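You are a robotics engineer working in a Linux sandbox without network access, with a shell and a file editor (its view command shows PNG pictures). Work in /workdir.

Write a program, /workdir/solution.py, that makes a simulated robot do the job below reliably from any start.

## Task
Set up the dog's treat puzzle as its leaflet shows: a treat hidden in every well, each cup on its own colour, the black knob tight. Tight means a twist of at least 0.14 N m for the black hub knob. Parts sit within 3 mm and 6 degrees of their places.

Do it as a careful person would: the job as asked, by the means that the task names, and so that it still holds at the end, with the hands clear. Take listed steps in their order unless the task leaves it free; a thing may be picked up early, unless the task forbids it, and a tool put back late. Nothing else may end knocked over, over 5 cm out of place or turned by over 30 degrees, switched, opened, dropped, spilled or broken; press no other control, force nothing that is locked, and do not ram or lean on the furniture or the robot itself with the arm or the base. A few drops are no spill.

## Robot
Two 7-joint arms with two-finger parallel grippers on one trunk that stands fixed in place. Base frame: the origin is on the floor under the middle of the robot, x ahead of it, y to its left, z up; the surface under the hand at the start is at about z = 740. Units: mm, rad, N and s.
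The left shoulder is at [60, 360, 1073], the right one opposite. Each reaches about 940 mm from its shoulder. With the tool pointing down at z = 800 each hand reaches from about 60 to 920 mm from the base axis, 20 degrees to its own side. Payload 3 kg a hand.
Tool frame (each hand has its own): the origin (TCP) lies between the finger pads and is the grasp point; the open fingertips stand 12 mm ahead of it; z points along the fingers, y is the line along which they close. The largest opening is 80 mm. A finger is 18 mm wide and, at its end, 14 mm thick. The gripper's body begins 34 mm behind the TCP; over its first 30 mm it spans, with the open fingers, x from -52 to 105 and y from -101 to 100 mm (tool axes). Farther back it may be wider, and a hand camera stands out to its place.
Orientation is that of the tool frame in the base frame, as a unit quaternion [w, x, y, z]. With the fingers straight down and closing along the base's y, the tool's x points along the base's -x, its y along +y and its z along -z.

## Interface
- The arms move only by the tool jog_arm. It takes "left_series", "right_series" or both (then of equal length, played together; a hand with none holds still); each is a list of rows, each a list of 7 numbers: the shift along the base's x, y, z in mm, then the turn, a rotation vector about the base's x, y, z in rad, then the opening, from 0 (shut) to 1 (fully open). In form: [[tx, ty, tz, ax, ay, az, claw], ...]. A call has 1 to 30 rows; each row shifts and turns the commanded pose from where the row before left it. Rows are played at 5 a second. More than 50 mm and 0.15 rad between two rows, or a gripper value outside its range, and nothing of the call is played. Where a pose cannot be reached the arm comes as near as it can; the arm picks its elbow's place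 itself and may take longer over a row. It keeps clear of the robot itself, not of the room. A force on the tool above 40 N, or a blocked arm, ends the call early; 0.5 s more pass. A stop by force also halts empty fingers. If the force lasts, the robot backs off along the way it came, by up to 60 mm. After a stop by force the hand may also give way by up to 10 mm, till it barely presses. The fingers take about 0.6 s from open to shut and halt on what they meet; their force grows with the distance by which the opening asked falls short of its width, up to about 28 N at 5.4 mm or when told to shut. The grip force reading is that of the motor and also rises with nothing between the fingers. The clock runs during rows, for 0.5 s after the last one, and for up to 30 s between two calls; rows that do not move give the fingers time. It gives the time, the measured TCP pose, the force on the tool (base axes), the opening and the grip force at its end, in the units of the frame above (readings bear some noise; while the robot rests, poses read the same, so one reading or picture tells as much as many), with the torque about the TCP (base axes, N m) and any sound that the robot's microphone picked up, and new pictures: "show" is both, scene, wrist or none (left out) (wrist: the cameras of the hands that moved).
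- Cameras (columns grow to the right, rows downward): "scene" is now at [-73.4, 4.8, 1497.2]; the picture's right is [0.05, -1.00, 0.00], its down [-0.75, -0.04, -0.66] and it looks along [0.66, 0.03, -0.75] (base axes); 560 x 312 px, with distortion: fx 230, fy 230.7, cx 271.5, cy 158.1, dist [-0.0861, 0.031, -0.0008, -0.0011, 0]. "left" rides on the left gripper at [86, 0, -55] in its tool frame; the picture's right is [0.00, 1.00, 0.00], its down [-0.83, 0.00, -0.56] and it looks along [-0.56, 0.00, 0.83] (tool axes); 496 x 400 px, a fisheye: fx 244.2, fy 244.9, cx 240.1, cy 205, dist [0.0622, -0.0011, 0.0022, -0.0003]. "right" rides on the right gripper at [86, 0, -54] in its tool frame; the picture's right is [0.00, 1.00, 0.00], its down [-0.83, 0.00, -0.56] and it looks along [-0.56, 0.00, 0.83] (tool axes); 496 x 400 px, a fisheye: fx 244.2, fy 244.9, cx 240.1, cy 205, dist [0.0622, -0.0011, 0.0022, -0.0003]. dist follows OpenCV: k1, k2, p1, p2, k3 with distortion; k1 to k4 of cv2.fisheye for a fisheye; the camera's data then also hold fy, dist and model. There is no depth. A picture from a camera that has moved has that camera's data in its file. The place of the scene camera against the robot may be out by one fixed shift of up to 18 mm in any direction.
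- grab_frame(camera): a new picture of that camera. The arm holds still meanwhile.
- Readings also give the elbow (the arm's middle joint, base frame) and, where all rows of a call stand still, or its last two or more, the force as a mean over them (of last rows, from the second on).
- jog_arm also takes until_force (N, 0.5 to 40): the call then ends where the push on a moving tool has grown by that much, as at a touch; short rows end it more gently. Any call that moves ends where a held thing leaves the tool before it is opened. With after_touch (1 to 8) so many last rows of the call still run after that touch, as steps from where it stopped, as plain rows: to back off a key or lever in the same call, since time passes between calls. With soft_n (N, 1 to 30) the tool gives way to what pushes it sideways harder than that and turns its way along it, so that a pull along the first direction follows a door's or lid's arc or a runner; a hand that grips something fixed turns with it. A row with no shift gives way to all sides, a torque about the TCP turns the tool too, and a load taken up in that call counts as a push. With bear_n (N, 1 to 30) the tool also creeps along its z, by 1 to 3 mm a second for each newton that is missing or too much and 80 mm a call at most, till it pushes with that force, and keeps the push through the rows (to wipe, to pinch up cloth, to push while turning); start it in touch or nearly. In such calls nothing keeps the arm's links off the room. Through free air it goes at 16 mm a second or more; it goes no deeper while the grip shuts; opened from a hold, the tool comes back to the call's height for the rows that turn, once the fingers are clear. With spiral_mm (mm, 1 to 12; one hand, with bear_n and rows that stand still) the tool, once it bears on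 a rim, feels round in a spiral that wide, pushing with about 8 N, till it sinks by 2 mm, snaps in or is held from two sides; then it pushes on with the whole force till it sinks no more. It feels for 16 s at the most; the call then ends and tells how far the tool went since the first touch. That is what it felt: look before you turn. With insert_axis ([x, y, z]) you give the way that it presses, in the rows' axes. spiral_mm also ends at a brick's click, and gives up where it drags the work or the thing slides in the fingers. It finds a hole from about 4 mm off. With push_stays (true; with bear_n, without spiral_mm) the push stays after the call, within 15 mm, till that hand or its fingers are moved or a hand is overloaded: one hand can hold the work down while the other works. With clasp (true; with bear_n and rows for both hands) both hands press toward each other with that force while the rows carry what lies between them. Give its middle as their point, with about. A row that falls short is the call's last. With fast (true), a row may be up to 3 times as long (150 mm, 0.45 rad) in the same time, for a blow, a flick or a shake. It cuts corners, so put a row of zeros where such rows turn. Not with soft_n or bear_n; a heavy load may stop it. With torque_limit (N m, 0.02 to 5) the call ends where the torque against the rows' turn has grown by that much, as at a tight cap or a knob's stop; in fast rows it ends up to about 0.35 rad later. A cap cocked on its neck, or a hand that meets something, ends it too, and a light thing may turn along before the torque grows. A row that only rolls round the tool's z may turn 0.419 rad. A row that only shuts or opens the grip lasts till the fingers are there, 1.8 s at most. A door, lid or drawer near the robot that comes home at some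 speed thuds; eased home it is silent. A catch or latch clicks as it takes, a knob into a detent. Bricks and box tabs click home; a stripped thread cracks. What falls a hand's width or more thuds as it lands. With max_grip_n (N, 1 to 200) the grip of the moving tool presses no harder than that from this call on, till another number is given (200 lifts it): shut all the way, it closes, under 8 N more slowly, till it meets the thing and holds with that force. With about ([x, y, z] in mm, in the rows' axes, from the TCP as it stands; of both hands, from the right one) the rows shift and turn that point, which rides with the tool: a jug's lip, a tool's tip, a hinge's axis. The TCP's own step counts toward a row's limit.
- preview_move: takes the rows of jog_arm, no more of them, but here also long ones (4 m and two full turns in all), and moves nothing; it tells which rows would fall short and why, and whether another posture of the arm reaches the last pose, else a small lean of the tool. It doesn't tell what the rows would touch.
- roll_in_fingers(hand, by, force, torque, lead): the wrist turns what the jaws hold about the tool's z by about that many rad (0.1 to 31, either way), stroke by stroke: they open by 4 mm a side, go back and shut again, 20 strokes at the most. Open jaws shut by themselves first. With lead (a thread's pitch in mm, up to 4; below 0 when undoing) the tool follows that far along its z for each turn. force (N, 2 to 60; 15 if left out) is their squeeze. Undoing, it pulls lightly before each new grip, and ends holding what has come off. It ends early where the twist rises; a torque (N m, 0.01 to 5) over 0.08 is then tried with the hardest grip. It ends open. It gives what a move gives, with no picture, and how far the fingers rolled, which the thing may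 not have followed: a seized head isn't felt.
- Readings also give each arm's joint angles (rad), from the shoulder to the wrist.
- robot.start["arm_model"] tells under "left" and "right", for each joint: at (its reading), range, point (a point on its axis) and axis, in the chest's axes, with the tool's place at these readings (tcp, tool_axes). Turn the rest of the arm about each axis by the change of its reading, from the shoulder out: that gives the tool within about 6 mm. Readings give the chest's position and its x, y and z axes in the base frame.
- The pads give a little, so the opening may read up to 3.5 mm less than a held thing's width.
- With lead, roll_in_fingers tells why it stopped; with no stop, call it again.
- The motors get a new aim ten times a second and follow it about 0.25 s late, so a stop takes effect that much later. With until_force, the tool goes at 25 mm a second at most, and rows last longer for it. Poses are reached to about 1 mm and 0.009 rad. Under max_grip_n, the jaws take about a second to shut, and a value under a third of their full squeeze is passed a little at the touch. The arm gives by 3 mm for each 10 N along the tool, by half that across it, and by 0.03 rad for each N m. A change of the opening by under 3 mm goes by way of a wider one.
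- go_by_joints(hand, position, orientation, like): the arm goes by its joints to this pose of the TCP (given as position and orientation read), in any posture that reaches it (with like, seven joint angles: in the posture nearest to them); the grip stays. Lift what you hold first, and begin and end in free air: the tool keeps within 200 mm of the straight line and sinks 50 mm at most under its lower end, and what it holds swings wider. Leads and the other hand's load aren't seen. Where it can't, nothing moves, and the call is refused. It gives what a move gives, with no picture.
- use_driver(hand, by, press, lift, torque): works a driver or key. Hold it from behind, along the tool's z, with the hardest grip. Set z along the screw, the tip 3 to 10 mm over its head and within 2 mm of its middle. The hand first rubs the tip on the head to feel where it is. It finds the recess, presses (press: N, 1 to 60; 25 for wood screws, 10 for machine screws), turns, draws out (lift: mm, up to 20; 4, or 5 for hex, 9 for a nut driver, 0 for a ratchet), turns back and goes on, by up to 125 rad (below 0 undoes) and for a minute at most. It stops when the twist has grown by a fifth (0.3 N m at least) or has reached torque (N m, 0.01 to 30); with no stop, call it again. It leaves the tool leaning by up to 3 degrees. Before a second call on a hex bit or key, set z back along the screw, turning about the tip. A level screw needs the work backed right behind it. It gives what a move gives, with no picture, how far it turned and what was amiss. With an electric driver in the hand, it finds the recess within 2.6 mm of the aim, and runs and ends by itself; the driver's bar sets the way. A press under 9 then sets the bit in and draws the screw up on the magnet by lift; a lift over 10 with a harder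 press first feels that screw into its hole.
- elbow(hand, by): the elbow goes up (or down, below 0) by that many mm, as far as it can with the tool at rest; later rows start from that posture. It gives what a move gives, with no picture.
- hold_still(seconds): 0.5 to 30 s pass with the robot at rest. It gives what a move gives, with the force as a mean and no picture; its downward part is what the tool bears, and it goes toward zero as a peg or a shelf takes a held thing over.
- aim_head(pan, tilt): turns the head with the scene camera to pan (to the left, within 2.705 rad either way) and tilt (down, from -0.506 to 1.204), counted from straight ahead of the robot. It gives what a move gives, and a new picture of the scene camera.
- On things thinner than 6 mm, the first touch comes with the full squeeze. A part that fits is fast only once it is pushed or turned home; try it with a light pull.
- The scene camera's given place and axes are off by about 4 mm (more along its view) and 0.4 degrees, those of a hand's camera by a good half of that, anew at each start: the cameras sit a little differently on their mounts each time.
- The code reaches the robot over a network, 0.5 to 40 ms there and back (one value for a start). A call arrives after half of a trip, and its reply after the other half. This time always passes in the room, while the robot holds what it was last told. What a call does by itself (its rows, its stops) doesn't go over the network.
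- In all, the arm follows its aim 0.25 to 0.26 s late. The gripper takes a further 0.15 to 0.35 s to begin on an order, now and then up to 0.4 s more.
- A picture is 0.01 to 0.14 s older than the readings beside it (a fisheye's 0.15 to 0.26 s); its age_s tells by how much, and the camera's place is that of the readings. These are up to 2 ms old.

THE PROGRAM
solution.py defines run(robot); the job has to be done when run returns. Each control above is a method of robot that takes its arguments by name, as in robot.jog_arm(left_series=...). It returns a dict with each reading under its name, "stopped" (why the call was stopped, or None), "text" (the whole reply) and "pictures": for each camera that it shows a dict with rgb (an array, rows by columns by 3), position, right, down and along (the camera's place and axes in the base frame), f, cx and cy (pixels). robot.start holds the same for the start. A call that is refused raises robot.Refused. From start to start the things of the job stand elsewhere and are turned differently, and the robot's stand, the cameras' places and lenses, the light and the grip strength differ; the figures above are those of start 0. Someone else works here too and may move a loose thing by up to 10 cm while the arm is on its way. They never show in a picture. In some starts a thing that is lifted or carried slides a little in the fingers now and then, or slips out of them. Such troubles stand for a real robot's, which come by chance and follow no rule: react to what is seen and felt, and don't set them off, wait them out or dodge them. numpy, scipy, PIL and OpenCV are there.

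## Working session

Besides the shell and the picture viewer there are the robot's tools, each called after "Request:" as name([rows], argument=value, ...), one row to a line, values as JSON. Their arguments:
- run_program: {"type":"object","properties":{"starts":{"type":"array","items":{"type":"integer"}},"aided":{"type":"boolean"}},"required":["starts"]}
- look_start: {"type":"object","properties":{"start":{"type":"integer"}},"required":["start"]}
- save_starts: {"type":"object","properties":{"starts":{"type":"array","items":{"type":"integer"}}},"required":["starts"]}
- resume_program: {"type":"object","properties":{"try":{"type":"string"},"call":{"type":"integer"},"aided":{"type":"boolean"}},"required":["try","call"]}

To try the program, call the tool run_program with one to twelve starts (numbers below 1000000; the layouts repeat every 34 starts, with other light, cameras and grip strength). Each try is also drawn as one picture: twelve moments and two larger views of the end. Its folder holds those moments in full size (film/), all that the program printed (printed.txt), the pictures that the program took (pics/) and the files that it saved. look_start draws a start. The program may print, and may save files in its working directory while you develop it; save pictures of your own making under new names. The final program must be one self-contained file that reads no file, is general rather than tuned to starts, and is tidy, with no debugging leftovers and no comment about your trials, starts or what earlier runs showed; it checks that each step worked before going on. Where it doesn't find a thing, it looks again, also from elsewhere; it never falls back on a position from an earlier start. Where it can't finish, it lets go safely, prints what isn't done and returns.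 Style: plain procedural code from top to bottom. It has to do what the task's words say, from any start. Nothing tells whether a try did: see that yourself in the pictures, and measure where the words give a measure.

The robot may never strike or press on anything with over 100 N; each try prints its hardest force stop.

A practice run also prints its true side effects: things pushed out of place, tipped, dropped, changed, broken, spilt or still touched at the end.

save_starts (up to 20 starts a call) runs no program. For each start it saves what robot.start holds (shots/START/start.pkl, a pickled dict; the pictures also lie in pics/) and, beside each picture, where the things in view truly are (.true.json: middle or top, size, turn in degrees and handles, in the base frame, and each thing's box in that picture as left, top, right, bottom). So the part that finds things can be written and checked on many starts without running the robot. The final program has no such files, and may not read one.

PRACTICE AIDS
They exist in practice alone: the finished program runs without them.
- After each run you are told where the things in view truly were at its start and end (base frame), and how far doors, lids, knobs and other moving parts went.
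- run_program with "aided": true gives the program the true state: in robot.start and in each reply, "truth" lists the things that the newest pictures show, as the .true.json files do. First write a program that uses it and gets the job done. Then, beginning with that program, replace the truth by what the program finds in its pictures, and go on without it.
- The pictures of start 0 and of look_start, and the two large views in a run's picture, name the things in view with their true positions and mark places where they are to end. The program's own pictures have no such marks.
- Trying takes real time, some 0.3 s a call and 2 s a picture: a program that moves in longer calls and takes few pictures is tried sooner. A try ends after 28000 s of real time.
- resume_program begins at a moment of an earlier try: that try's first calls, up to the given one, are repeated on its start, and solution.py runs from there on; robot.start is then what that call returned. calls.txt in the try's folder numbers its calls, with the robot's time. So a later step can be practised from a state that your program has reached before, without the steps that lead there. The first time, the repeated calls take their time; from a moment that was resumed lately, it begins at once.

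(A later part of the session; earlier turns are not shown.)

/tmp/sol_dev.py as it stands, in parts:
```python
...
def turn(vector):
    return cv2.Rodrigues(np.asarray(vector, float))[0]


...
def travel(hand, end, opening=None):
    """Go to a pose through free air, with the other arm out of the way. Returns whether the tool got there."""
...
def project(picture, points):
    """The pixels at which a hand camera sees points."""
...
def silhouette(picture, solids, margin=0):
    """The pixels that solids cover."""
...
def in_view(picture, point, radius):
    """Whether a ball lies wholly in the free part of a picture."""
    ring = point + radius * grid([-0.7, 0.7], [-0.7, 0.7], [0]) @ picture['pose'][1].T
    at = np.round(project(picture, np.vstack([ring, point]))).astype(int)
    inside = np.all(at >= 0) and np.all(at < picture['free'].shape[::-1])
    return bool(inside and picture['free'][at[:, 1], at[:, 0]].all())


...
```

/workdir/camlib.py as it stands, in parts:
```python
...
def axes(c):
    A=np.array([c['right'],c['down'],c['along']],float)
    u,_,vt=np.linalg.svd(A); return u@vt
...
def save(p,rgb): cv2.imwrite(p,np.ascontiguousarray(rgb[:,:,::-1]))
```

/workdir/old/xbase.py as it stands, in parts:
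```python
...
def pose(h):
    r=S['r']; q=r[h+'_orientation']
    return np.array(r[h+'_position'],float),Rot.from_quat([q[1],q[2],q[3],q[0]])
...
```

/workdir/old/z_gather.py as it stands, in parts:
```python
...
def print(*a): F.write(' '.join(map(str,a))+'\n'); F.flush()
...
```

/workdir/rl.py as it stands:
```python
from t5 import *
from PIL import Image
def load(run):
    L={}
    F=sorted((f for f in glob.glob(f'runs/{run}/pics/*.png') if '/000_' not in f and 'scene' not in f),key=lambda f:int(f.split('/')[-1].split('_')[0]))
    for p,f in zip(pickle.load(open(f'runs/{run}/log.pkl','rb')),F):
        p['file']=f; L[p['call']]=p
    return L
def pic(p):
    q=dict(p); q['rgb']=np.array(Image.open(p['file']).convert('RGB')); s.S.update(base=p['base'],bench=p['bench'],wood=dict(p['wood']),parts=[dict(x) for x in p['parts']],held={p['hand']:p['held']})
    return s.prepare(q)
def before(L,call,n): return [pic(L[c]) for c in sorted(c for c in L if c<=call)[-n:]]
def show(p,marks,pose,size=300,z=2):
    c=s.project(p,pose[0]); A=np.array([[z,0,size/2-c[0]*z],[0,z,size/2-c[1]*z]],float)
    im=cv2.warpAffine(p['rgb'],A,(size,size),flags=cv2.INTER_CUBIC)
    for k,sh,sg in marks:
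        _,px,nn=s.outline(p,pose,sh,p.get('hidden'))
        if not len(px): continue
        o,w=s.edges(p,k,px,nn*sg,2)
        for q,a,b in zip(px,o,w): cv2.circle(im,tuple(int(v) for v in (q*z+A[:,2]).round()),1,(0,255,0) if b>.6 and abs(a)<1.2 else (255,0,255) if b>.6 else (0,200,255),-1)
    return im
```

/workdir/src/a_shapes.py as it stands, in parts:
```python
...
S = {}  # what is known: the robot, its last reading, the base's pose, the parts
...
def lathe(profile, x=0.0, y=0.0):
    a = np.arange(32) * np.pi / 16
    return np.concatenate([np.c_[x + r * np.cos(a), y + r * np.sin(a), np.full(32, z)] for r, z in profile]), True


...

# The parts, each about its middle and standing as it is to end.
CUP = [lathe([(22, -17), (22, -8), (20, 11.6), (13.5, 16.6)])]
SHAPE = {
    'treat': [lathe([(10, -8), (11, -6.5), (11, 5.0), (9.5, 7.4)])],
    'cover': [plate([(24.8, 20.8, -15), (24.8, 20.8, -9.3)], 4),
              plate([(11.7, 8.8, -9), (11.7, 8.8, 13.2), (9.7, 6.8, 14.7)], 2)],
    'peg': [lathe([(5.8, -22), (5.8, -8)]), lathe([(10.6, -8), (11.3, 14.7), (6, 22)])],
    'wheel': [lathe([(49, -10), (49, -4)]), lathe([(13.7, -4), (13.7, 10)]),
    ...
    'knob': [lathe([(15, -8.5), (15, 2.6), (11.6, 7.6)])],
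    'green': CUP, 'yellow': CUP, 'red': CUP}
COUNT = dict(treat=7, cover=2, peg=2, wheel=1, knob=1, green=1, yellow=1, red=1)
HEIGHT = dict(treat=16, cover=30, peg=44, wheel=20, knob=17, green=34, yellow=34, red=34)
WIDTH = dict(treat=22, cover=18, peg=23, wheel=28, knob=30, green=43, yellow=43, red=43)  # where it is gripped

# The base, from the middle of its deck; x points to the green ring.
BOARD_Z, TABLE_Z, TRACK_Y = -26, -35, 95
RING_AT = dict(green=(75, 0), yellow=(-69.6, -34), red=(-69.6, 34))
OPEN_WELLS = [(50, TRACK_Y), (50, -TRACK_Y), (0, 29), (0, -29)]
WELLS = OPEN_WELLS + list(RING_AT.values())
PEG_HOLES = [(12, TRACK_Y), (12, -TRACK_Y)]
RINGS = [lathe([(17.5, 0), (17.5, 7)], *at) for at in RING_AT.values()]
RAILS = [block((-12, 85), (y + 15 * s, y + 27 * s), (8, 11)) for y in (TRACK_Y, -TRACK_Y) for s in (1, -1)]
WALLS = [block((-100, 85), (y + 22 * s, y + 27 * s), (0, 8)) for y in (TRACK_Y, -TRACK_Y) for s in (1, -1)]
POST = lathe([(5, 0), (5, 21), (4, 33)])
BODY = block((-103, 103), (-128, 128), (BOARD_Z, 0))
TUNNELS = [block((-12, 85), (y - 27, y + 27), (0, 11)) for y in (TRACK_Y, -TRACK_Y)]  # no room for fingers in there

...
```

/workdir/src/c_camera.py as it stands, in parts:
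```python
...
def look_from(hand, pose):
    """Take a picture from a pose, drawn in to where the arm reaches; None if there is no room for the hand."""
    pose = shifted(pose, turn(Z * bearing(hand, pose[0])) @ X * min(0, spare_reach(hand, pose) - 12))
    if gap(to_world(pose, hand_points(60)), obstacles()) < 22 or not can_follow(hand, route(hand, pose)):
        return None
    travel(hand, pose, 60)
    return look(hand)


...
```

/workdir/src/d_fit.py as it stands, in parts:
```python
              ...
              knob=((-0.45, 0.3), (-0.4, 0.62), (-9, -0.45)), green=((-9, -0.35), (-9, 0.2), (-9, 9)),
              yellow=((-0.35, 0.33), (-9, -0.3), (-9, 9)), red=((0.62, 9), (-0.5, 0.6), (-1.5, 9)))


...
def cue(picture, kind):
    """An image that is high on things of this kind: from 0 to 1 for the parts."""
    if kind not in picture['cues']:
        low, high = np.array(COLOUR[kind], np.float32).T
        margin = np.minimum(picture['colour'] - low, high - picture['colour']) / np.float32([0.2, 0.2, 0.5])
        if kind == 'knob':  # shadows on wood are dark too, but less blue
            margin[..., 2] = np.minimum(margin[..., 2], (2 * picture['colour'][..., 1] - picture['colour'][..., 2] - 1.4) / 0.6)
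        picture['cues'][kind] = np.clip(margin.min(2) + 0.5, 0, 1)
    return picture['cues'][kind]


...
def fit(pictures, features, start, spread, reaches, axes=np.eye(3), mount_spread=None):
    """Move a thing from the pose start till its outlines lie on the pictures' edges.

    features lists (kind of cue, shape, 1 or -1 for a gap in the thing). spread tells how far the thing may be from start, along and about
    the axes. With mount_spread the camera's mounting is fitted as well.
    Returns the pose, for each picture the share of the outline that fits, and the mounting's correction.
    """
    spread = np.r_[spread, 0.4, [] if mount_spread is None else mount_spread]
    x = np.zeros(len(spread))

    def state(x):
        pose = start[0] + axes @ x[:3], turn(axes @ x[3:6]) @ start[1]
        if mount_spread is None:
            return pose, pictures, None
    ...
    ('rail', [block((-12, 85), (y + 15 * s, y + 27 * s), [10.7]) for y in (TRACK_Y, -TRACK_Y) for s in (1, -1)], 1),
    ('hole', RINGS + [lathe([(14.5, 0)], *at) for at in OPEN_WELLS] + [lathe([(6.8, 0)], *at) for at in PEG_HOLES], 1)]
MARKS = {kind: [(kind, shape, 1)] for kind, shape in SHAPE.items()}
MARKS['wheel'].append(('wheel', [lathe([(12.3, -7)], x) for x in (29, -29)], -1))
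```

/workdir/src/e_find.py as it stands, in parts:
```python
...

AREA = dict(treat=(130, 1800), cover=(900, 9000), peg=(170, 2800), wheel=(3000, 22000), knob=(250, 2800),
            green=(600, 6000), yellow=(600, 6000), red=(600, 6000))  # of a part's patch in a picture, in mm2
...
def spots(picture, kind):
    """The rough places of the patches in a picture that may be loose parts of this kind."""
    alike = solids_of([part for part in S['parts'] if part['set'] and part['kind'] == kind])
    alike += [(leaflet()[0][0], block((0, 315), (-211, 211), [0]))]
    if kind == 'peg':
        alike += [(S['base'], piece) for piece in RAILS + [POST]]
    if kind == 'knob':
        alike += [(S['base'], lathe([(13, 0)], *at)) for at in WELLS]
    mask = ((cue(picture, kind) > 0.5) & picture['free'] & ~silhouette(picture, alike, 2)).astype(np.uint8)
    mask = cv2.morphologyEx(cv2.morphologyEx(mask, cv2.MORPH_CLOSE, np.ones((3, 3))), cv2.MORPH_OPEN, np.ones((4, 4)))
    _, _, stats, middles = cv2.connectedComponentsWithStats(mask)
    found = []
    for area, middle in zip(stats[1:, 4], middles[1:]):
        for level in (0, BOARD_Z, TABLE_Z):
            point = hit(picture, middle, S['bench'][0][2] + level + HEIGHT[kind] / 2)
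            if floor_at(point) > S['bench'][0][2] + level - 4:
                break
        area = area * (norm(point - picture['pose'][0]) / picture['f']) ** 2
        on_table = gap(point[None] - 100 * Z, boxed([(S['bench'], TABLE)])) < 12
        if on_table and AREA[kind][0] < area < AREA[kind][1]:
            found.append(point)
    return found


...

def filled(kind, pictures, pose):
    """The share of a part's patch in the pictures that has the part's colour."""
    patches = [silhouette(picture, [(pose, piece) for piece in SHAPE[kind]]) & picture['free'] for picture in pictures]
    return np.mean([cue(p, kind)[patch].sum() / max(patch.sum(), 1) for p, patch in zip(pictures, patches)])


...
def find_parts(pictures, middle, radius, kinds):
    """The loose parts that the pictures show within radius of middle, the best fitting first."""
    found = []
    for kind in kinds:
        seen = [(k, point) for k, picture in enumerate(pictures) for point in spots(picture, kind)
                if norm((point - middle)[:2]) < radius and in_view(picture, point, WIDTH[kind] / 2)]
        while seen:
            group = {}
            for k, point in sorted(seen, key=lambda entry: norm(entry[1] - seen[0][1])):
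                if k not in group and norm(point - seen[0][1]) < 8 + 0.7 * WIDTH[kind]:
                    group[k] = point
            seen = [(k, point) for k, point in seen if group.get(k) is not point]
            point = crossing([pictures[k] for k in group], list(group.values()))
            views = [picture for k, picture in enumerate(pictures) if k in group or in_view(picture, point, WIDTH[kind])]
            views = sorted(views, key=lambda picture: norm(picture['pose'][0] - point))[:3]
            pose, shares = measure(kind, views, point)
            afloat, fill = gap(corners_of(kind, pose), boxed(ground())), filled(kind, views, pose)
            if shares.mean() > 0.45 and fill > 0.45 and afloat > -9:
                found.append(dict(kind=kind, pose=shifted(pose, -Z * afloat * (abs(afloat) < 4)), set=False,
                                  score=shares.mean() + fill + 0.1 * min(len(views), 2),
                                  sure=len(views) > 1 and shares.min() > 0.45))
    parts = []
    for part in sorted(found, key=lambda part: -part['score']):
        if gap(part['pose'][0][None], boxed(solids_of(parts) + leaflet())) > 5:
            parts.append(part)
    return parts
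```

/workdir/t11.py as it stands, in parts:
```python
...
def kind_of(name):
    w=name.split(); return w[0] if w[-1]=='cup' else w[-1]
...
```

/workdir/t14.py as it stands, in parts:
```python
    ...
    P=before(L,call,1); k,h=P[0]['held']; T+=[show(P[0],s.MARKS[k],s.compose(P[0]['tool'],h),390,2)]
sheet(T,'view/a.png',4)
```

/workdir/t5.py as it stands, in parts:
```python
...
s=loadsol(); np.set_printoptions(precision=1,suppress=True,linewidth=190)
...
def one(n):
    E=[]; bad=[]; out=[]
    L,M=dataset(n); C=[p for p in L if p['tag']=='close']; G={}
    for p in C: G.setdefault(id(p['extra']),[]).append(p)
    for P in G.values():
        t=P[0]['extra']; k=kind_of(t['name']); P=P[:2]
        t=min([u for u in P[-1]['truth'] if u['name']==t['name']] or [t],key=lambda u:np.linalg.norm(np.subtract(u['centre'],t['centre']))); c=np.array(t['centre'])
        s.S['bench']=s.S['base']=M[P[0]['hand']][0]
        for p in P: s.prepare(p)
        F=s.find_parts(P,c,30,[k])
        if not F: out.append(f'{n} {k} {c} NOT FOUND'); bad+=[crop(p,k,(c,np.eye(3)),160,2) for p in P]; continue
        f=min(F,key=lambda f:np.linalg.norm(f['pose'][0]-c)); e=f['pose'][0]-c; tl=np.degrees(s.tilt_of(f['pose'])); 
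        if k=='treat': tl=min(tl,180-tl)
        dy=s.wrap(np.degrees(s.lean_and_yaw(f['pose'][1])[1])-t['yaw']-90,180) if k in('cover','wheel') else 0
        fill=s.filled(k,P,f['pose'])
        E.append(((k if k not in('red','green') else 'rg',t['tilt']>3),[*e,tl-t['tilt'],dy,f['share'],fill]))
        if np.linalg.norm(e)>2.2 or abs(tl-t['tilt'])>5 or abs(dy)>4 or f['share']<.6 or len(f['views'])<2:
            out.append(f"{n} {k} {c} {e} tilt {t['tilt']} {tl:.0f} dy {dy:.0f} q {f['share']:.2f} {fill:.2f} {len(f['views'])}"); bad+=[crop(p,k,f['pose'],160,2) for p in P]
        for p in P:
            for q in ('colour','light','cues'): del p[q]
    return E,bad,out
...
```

```bash
cd /workdir; export OMP_NUM_THREADS=1; cat > t15.py <<'E'
# colour statistics inside true silhouettes, in the logged runs
from rl import *
import sys
def true_pose(kind,t):
    R=s.turn(s.Z*np.radians(t['yaw']+90)) if kind in s.ORIENTED else np.eye(3)
    return np.array(t['centre'],float),R
out={}
for run in ('012_start0','012_start17','012_start20'):
    L=load(run)
    for call,p in L.items():
        T=[t for t in p['truth'] or [] if 'centre' in t and kind_of(t['name']) in ('cover','peg') and t['tilt']<3]
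        T=[t for t in T if np.linalg.norm(np.array(t['centre'])-p['pose'][0])<260]
        if not T: continue
        q=pic(p)
        for t in T:
            k=kind_of(t['name']); pose=true_pose(k,t)
            if not s.in_view(q,pose[0],20): continue
            pieces=s.SHAPE[k] if (k=='cover' and t['centre'][2]<780) else s.SHAPE[k][1:]
            m=s.silhouette(q,[(pose,x) for x in pieces]); m=cv2.erode(m.astype(np.uint8),np.ones((5,5)))>0; m&=q['free']
            if m.sum()<30: continue
            out.setdefault(k,[]).append((run,call,t['centre'][2],s.cue(q,k)[m].mean(),q['colour'][m][::5]))
pickle.dump(out,open('data/colstats.pkl','wb'))
for k,v in out.items():
    f=np.array([x[3] for x in v]); print(k,len(v),np.percentile(f,[0,5,25,50,75]).round(2)*100)
    for x in sorted(v,key=lambda x:x[3])[:14]: print('  ',x[:3],round(x[3],2),*[(np.percentile(x[4][:,c],[10,50,90])*100).round() for c in range(3)])
E
time python3 t15.py
```

```text
cover 143 [ 9. 45. 74. 93. 97.]
   ('012_start0', 404, 791.0) 0.09 [-18. -15.  70.] [-24.  33.  37.] [-23.  10.  35.]
   ('012_start0', 464, 791.0) 0.21 [34. 39. 61.] [-71. 117. 125.] [-82. -49.  25.]
   ('012_start0', 198, 755.0) 0.37 [ 23.  53. 104.] [-91. -13.  12.] [-83.   7.  50.]
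   ('012_start17', 169, 755.0) 0.39 [ 6. 24. 84.] [-129.   -7.   12.] [-55.  19.  28.]
   ('012_start17', 361, 755.0) 0.44 [10. 34. 81.] [-112.  -28.    3.] [-46.  23.  40.]
   ('012_start17', 382, 755.0) 0.45 [ 6. 32. 84.] [-117.  -29.    9.] [-48.  29.  43.]
   ('012_start17', 231, 755.0) 0.45 [ 5. 32. 86.] [-131.  -15.   15.] [-70.   5.  29.]
   ('012_start17', 445, 755.0) 0.45 [11. 33. 79.] [-119.  -29.    3.] [-37.  25.  39.]
   ('012_start17', 337, 755.0) 0.45 [11. 35. 84.] [-112.  -29.    4.] [-47.  25.  39.]
   ('012_start17', 421, 755.0) 0.45 [11. 35. 78.] [-123.  -29.    2.] [-37.  25.  40.]
   ('012_start17', 346, 755.0) 0.45 [ 7. 35. 85.] [-119.  -31.    9.] [-49.  28.  43.]
   ('012_start17', 454, 755.0) 0.45 [ 7. 35. 83.] [-120.  -28.    8.] [-47.  28.  42.]
   ('012_start17', 349, 755.0) 0.46 [11. 35. 80.] [-119.  -31.    3.] [-44.  25.  38.]
   ('012_start17', 385, 755.0) 0.46 [12. 36. 80.] [-117.  -31.    2.] [-43.  23.  39.]
peg 127 [42. 53. 67. 76. 90.]
   ('012_start0', 368, 771.0) 0.42 [-15.  -8.  -4.] [ 5. 14. 28.] [-38.  -2.  33.]
   ('012_start0', 514, 782.0) 0.5 [-16. -14. -10.] [22. 28. 30.] [-144.  -35.   15.]
   ('012_start0', 508, 782.0) 0.51 [-17. -15. -13.] [25. 27. 32.] [-133.  -35.   17.]
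   ('012_start0', 374, 771.0) 0.51 [-16. -10.  -3.] [ 6. 17. 29.] [-51. -19.  22.]
   ('012_start0', 475, 782.0) 0.52 [-13.  -9.  -7.] [19. 22. 28.] [-107.  -35.   17.]
   ('012_start0', 368, 771.0) 0.52 [-15. -10.  -4.] [ 6. 17. 28.] [-11.  17.  37.]
   ('012_start0', 101, 771.0) 0.53 [-19. -10.  -6.] [ 9. 16. 29.] [-12.  17.  41.]
   ('012_start0', 254, 771.0) 0.55 [-18. -10.  -9.] [12. 15. 27.] [-15.  -3.  23.]
   ('012_start0', 445, 782.0) 0.58 [-11. -10.  -7.] [19. 23. 26.] [-110.   -4.   14.]
   ('012_start0', 472, 782.0) 0.58 [-15. -13.  -9.] [22. 27. 30.] [-96. -22.  24.]
   ('012_start20', 240, 762.0) 0.59 [-18.  -5.   2.] [ 7. 18. 33.] [-52. -22.  20.]
   ('012_start0', 505, 782.0) 0.62 [-16. -14. -12.] [24. 28. 31.] [-115.   -7.   26.]
   ('012_start20', 228, 762.0) 0.63 [-18.  -7.   0.] [ 8. 19. 33.] [-50. -18.  25.]
   ('012_start0', 475, 782.0) 0.63 [-16. -14. -11.] [25. 28. 31.] [-110.  -28.   10.]
real	0m22.412s
user	0m21.338s
sys	0m0.706s
```

```bash
cd /workdir; export OMP_NUM_THREADS=1; cat > t16.py <<'E'
from rl import *
T=[]
for run,calls,k in (('012_start17',(169,337,334,331),'cover'),('012_start0',(198,),'cover'),('012_start0',(368,514,475),'peg')):
    L=load(run)
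    for call in calls:
        if call not in L: continue
        p=L[call]; q=pic(p)
        t=min([t for t in p['truth'] if k in t['name'] and 'centre' in t and s.in_view(q,np.array(t['centre']),15)],key=lambda t:np.linalg.norm(np.array(t['centre'])-p['pose'][0]))
        c=s.project(q,np.array(t['centre'])); z=2; size=220
        A=np.array([[z,0,size/2-c[0]*z],[0,z,size/2-c[1]*z]],float)
        w=lambda im: cv2.warpAffine(im,A,(size,size),flags=cv2.INTER_LINEAR)
        g=lambda a: np.repeat((np.clip(a,0,1)*255).astype(np.uint8)[...,None],3,2)
        T.append(np.vstack([w(q['rgb']),w(g(s.cue(q,k))),w(g(q['colour'][...,0]+.5)),w(g(q['colour'][...,1]/2+.5))]))
cl.save('view/a.png',np.hstack(T))
E
python3 t16.py
```

```text
(no output)
```

View /workdir/view/a.png

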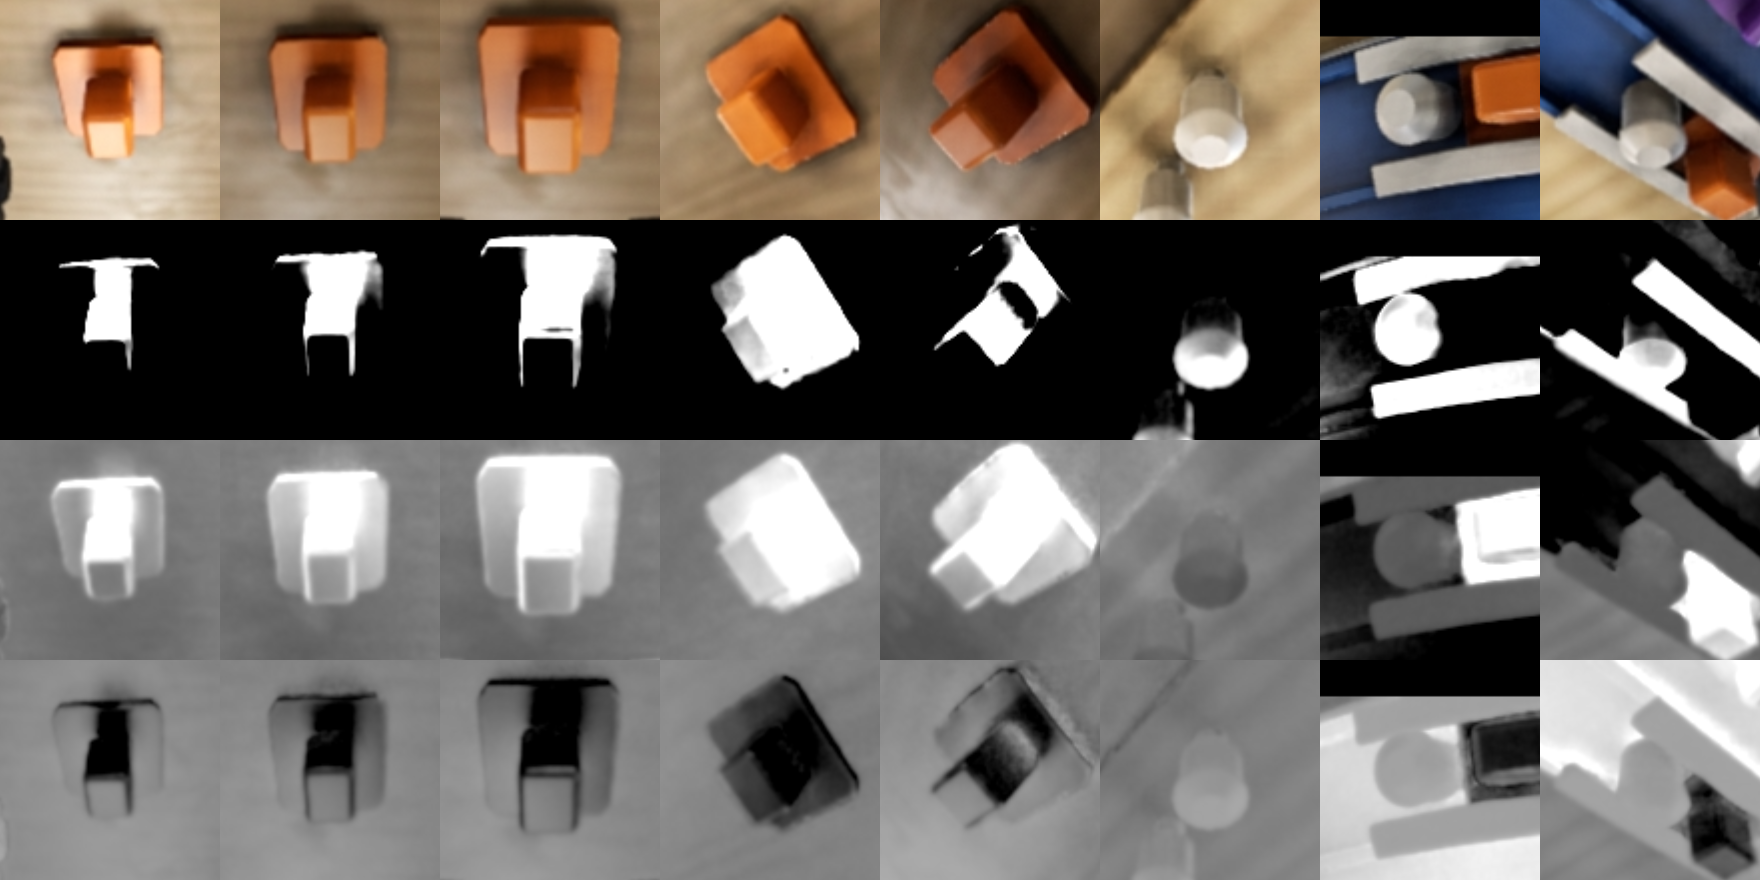

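```bash
cd /workdir; cp -r src old/src_012; python3 - <<'E'
import re
def sub(f,*pairs):
    p='src/'+f; t=open(p).read()
    for a,b in pairs:
        assert t.count(a)==1,(f,a,t.count(a)); t=t.replace(a,b)
    open(p,'w').write(t)
sub('a_shapes.py',
("""    'green': CUP, 'yellow': CUP, 'red': CUP}
COUNT""","""    'green': CUP, 'yellow': CUP, 'red': CUP}
CUPS = 'green', 'yellow', 'red'
NAME = {kind: kind + ' cup' * (kind in CUPS) for kind in SHAPE}
COUNT"""),
("""x points to the green ring.
BOARD_Z, TABLE_Z, TRACK_Y = -26, -35, 95
RING_AT = dict(green=(75, 0), yellow=(-69.6, -34), red=(-69.6, 34))
""","""x points the way that the covers slide shut.
BOARD_Z, TABLE_Z, TRACK_Y = -27, -36, 95
RING_WELLS = [(75, 0), (-69.6, -34), (-69.6, 34)]
"""),
("OPEN_WELLS + list(RING_AT.values())","OPEN_WELLS + RING_WELLS"),
("[lathe([(17.5, 0), (17.5, 7)], *at) for at in RING_AT.values()]","[lathe([(17.5, 0), (17.5, 6)], *at) for at in RING_WELLS]"),
("(8, 11)) for y","(7, 10)) for y"),("(0, 8)) for y","(0, 7)) for y"),("[(5, 0), (5, 21), (4, 33)]","[(5, 0), (5, 20), (4, 32)]"),
("(0, 11)) for y","(0, 10)) for y"),
("# The parts, each about its middle and standing as it is to end.","# The parts in the leaflet's order, each about its middle and standing as it is to end."),
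)
sub('c_camera.py',("    travel(hand, pose, 60)\n","    travel(hand, pose, None if S['held'][hand] else 60)\n"))
sub('d_fit.py',
("""red=((0.62, 9), (-0.5, 0.6), (-1.5, 9)))
""","""red=((0.62, 9), (-0.5, 0.6), (-1.5, 9)),
              reddish=((0.17, 9), (-9, 0.3), (-9, 9)), grey=((-0.4, 0.08), (0.16, 0.6), (-1.5, 9)))
"""),
("""        if kind == 'knob':  # shadows on wood are dark too, but less blue
            margin[..., 2] = np.minimum(margin[..., 2], (2 * picture['colour'][..., 1] - picture['colour'][..., 2] - 1.4) / 0.6)
""","""        if kind == 'knob':  # shadows on wood are dark too, but less blue
            margin[..., 2] = np.minimum(margin[..., 2], (picture['colour'] @ np.float32([0, 2, -1]) - 1.4) / 0.6)
"""),
("""    features lists (kind of cue, shape, 1 or -1 for a gap in the thing). spread tells how far the thing may be from start, along and about
    the axes. With mount_spread the camera's mounting is fitted as well.
""","""    features lists (kind of cue, shape, 1 for the thing or -1 for a gap in it). spread tells how far the thing may be
    from start, along and about the axes. With mount_spread the camera's mounting is fitted as well.
"""),
("[10.7])","[9.7])"),
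("""    ('hole', RINGS + [lathe([(14.5, 0)], *at) for at in OPEN_WELLS] + [lathe([(6.8, 0)], *at) for at in PEG_HOLES], 1)]
MARKS = {kind: [(kind, shape, 1)] for kind, shape in SHAPE.items()}
""","""    ('hole', RINGS + [lathe([(14.5, -1)], *at) for at in OPEN_WELLS], 1),
    ('hole', [lathe([(6.8, -1)], *at) for at in PEG_HOLES], 1)]
# Glare washes a cover out and shade darkens a peg, so their outlines are traced with wider limits of colour.
MARKS = {kind: [(dict(cover='reddish', peg='grey').get(kind, kind), shape, 1)] for kind, shape in SHAPE.items()}
"""))
sub('e_find.py',("cover=(900, 9000)","cover=(600, 9000)"),
("if part['set'] and part['kind'] == kind","if part['place'] and part['kind'] == kind"),
("""def filled(kind, pictures, pose):
    \"\"\"The share of a part's patch in the pictures that has the part's colour.\"\"\"
    patches = [silhouette(picture, [(pose, piece) for piece in SHAPE[kind]]) & picture['free'] for picture in pictures]
    return np.mean([cue(p, kind)[patch].sum() / max(patch.sum(), 1) for p, patch in zip(pictures, patches)])
""","""def filled(marks, pictures, pose):
    \"\"\"The share of a part's patch in the pictures that has the part's colour.\"\"\"
    (colour, shape, _), shares = marks[0], []
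    for picture in pictures:
        patch = silhouette(picture, [(pose, piece) for piece in shape]) & picture['free']
        patch &= ~picture.get('hidden', ~patch)
        shares.append(cue(picture, colour)[patch].sum() / max(patch.sum(), 1))
    return np.mean(shares)
"""),
("filled(kind, views, pose)","filled(MARKS[kind], views, pose)"),("set=False,","place=None,"),
("""            views = [picture for k, picture in enumerate(pictures) if k in group or in_view(picture, point, WIDTH[kind])]
""","""            views = [view for k, view in enumerate(pictures) if k in group or in_view(view, point, WIDTH[kind])]
"""))
E
sed -i "s/s.filled(k,P/s.filled(s.MARKS[k],P/; s/775\]/776]/; s/f\['share'\]/(f['score']-.2-fill)/g; s/len(f\['views'\])<2/not f['sure']/; s/ {len(f\['views'\])}//" t5.py
sed -n 40,70p t5.py; cat m1.py | head -30
```

```text
    return E,bad,out
if __name__=='__main__':
    for a in sys.argv[1:]: exec(a)
    E={}; bad=[]; t0=time.time()
    with mp.Pool(2) as pool:
        for e,b,out in pool.imap(one,ALL):
            bad+=b
            for o in out: print(o)
            for k,v in e: E.setdefault(k,[]).append(v)
    np.set_printoptions(precision=2)
    for k,v in sorted(E.items()): print(k,len(v),np.median(v,0),np.std(v,0)[:5],np.min(v,0)[5:])
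    if bad: sheet(bad,'view/a.png',10)
    print(time.time()-t0)
from camlib import *
import sys
ids=[int(a) for a in sys.argv[2:]]
rows=[]
for i in ids:
    rows.append(np.hstack([load(f'shots/{i}/pics/000_{h}.png')['rgb'][::-1,::-1] for h in ('left','right')]))
im=np.hstack([np.vstack(rows[:len(rows)//2]),np.vstack(rows[len(rows)//2:])])
save(sys.argv[1],im)
```

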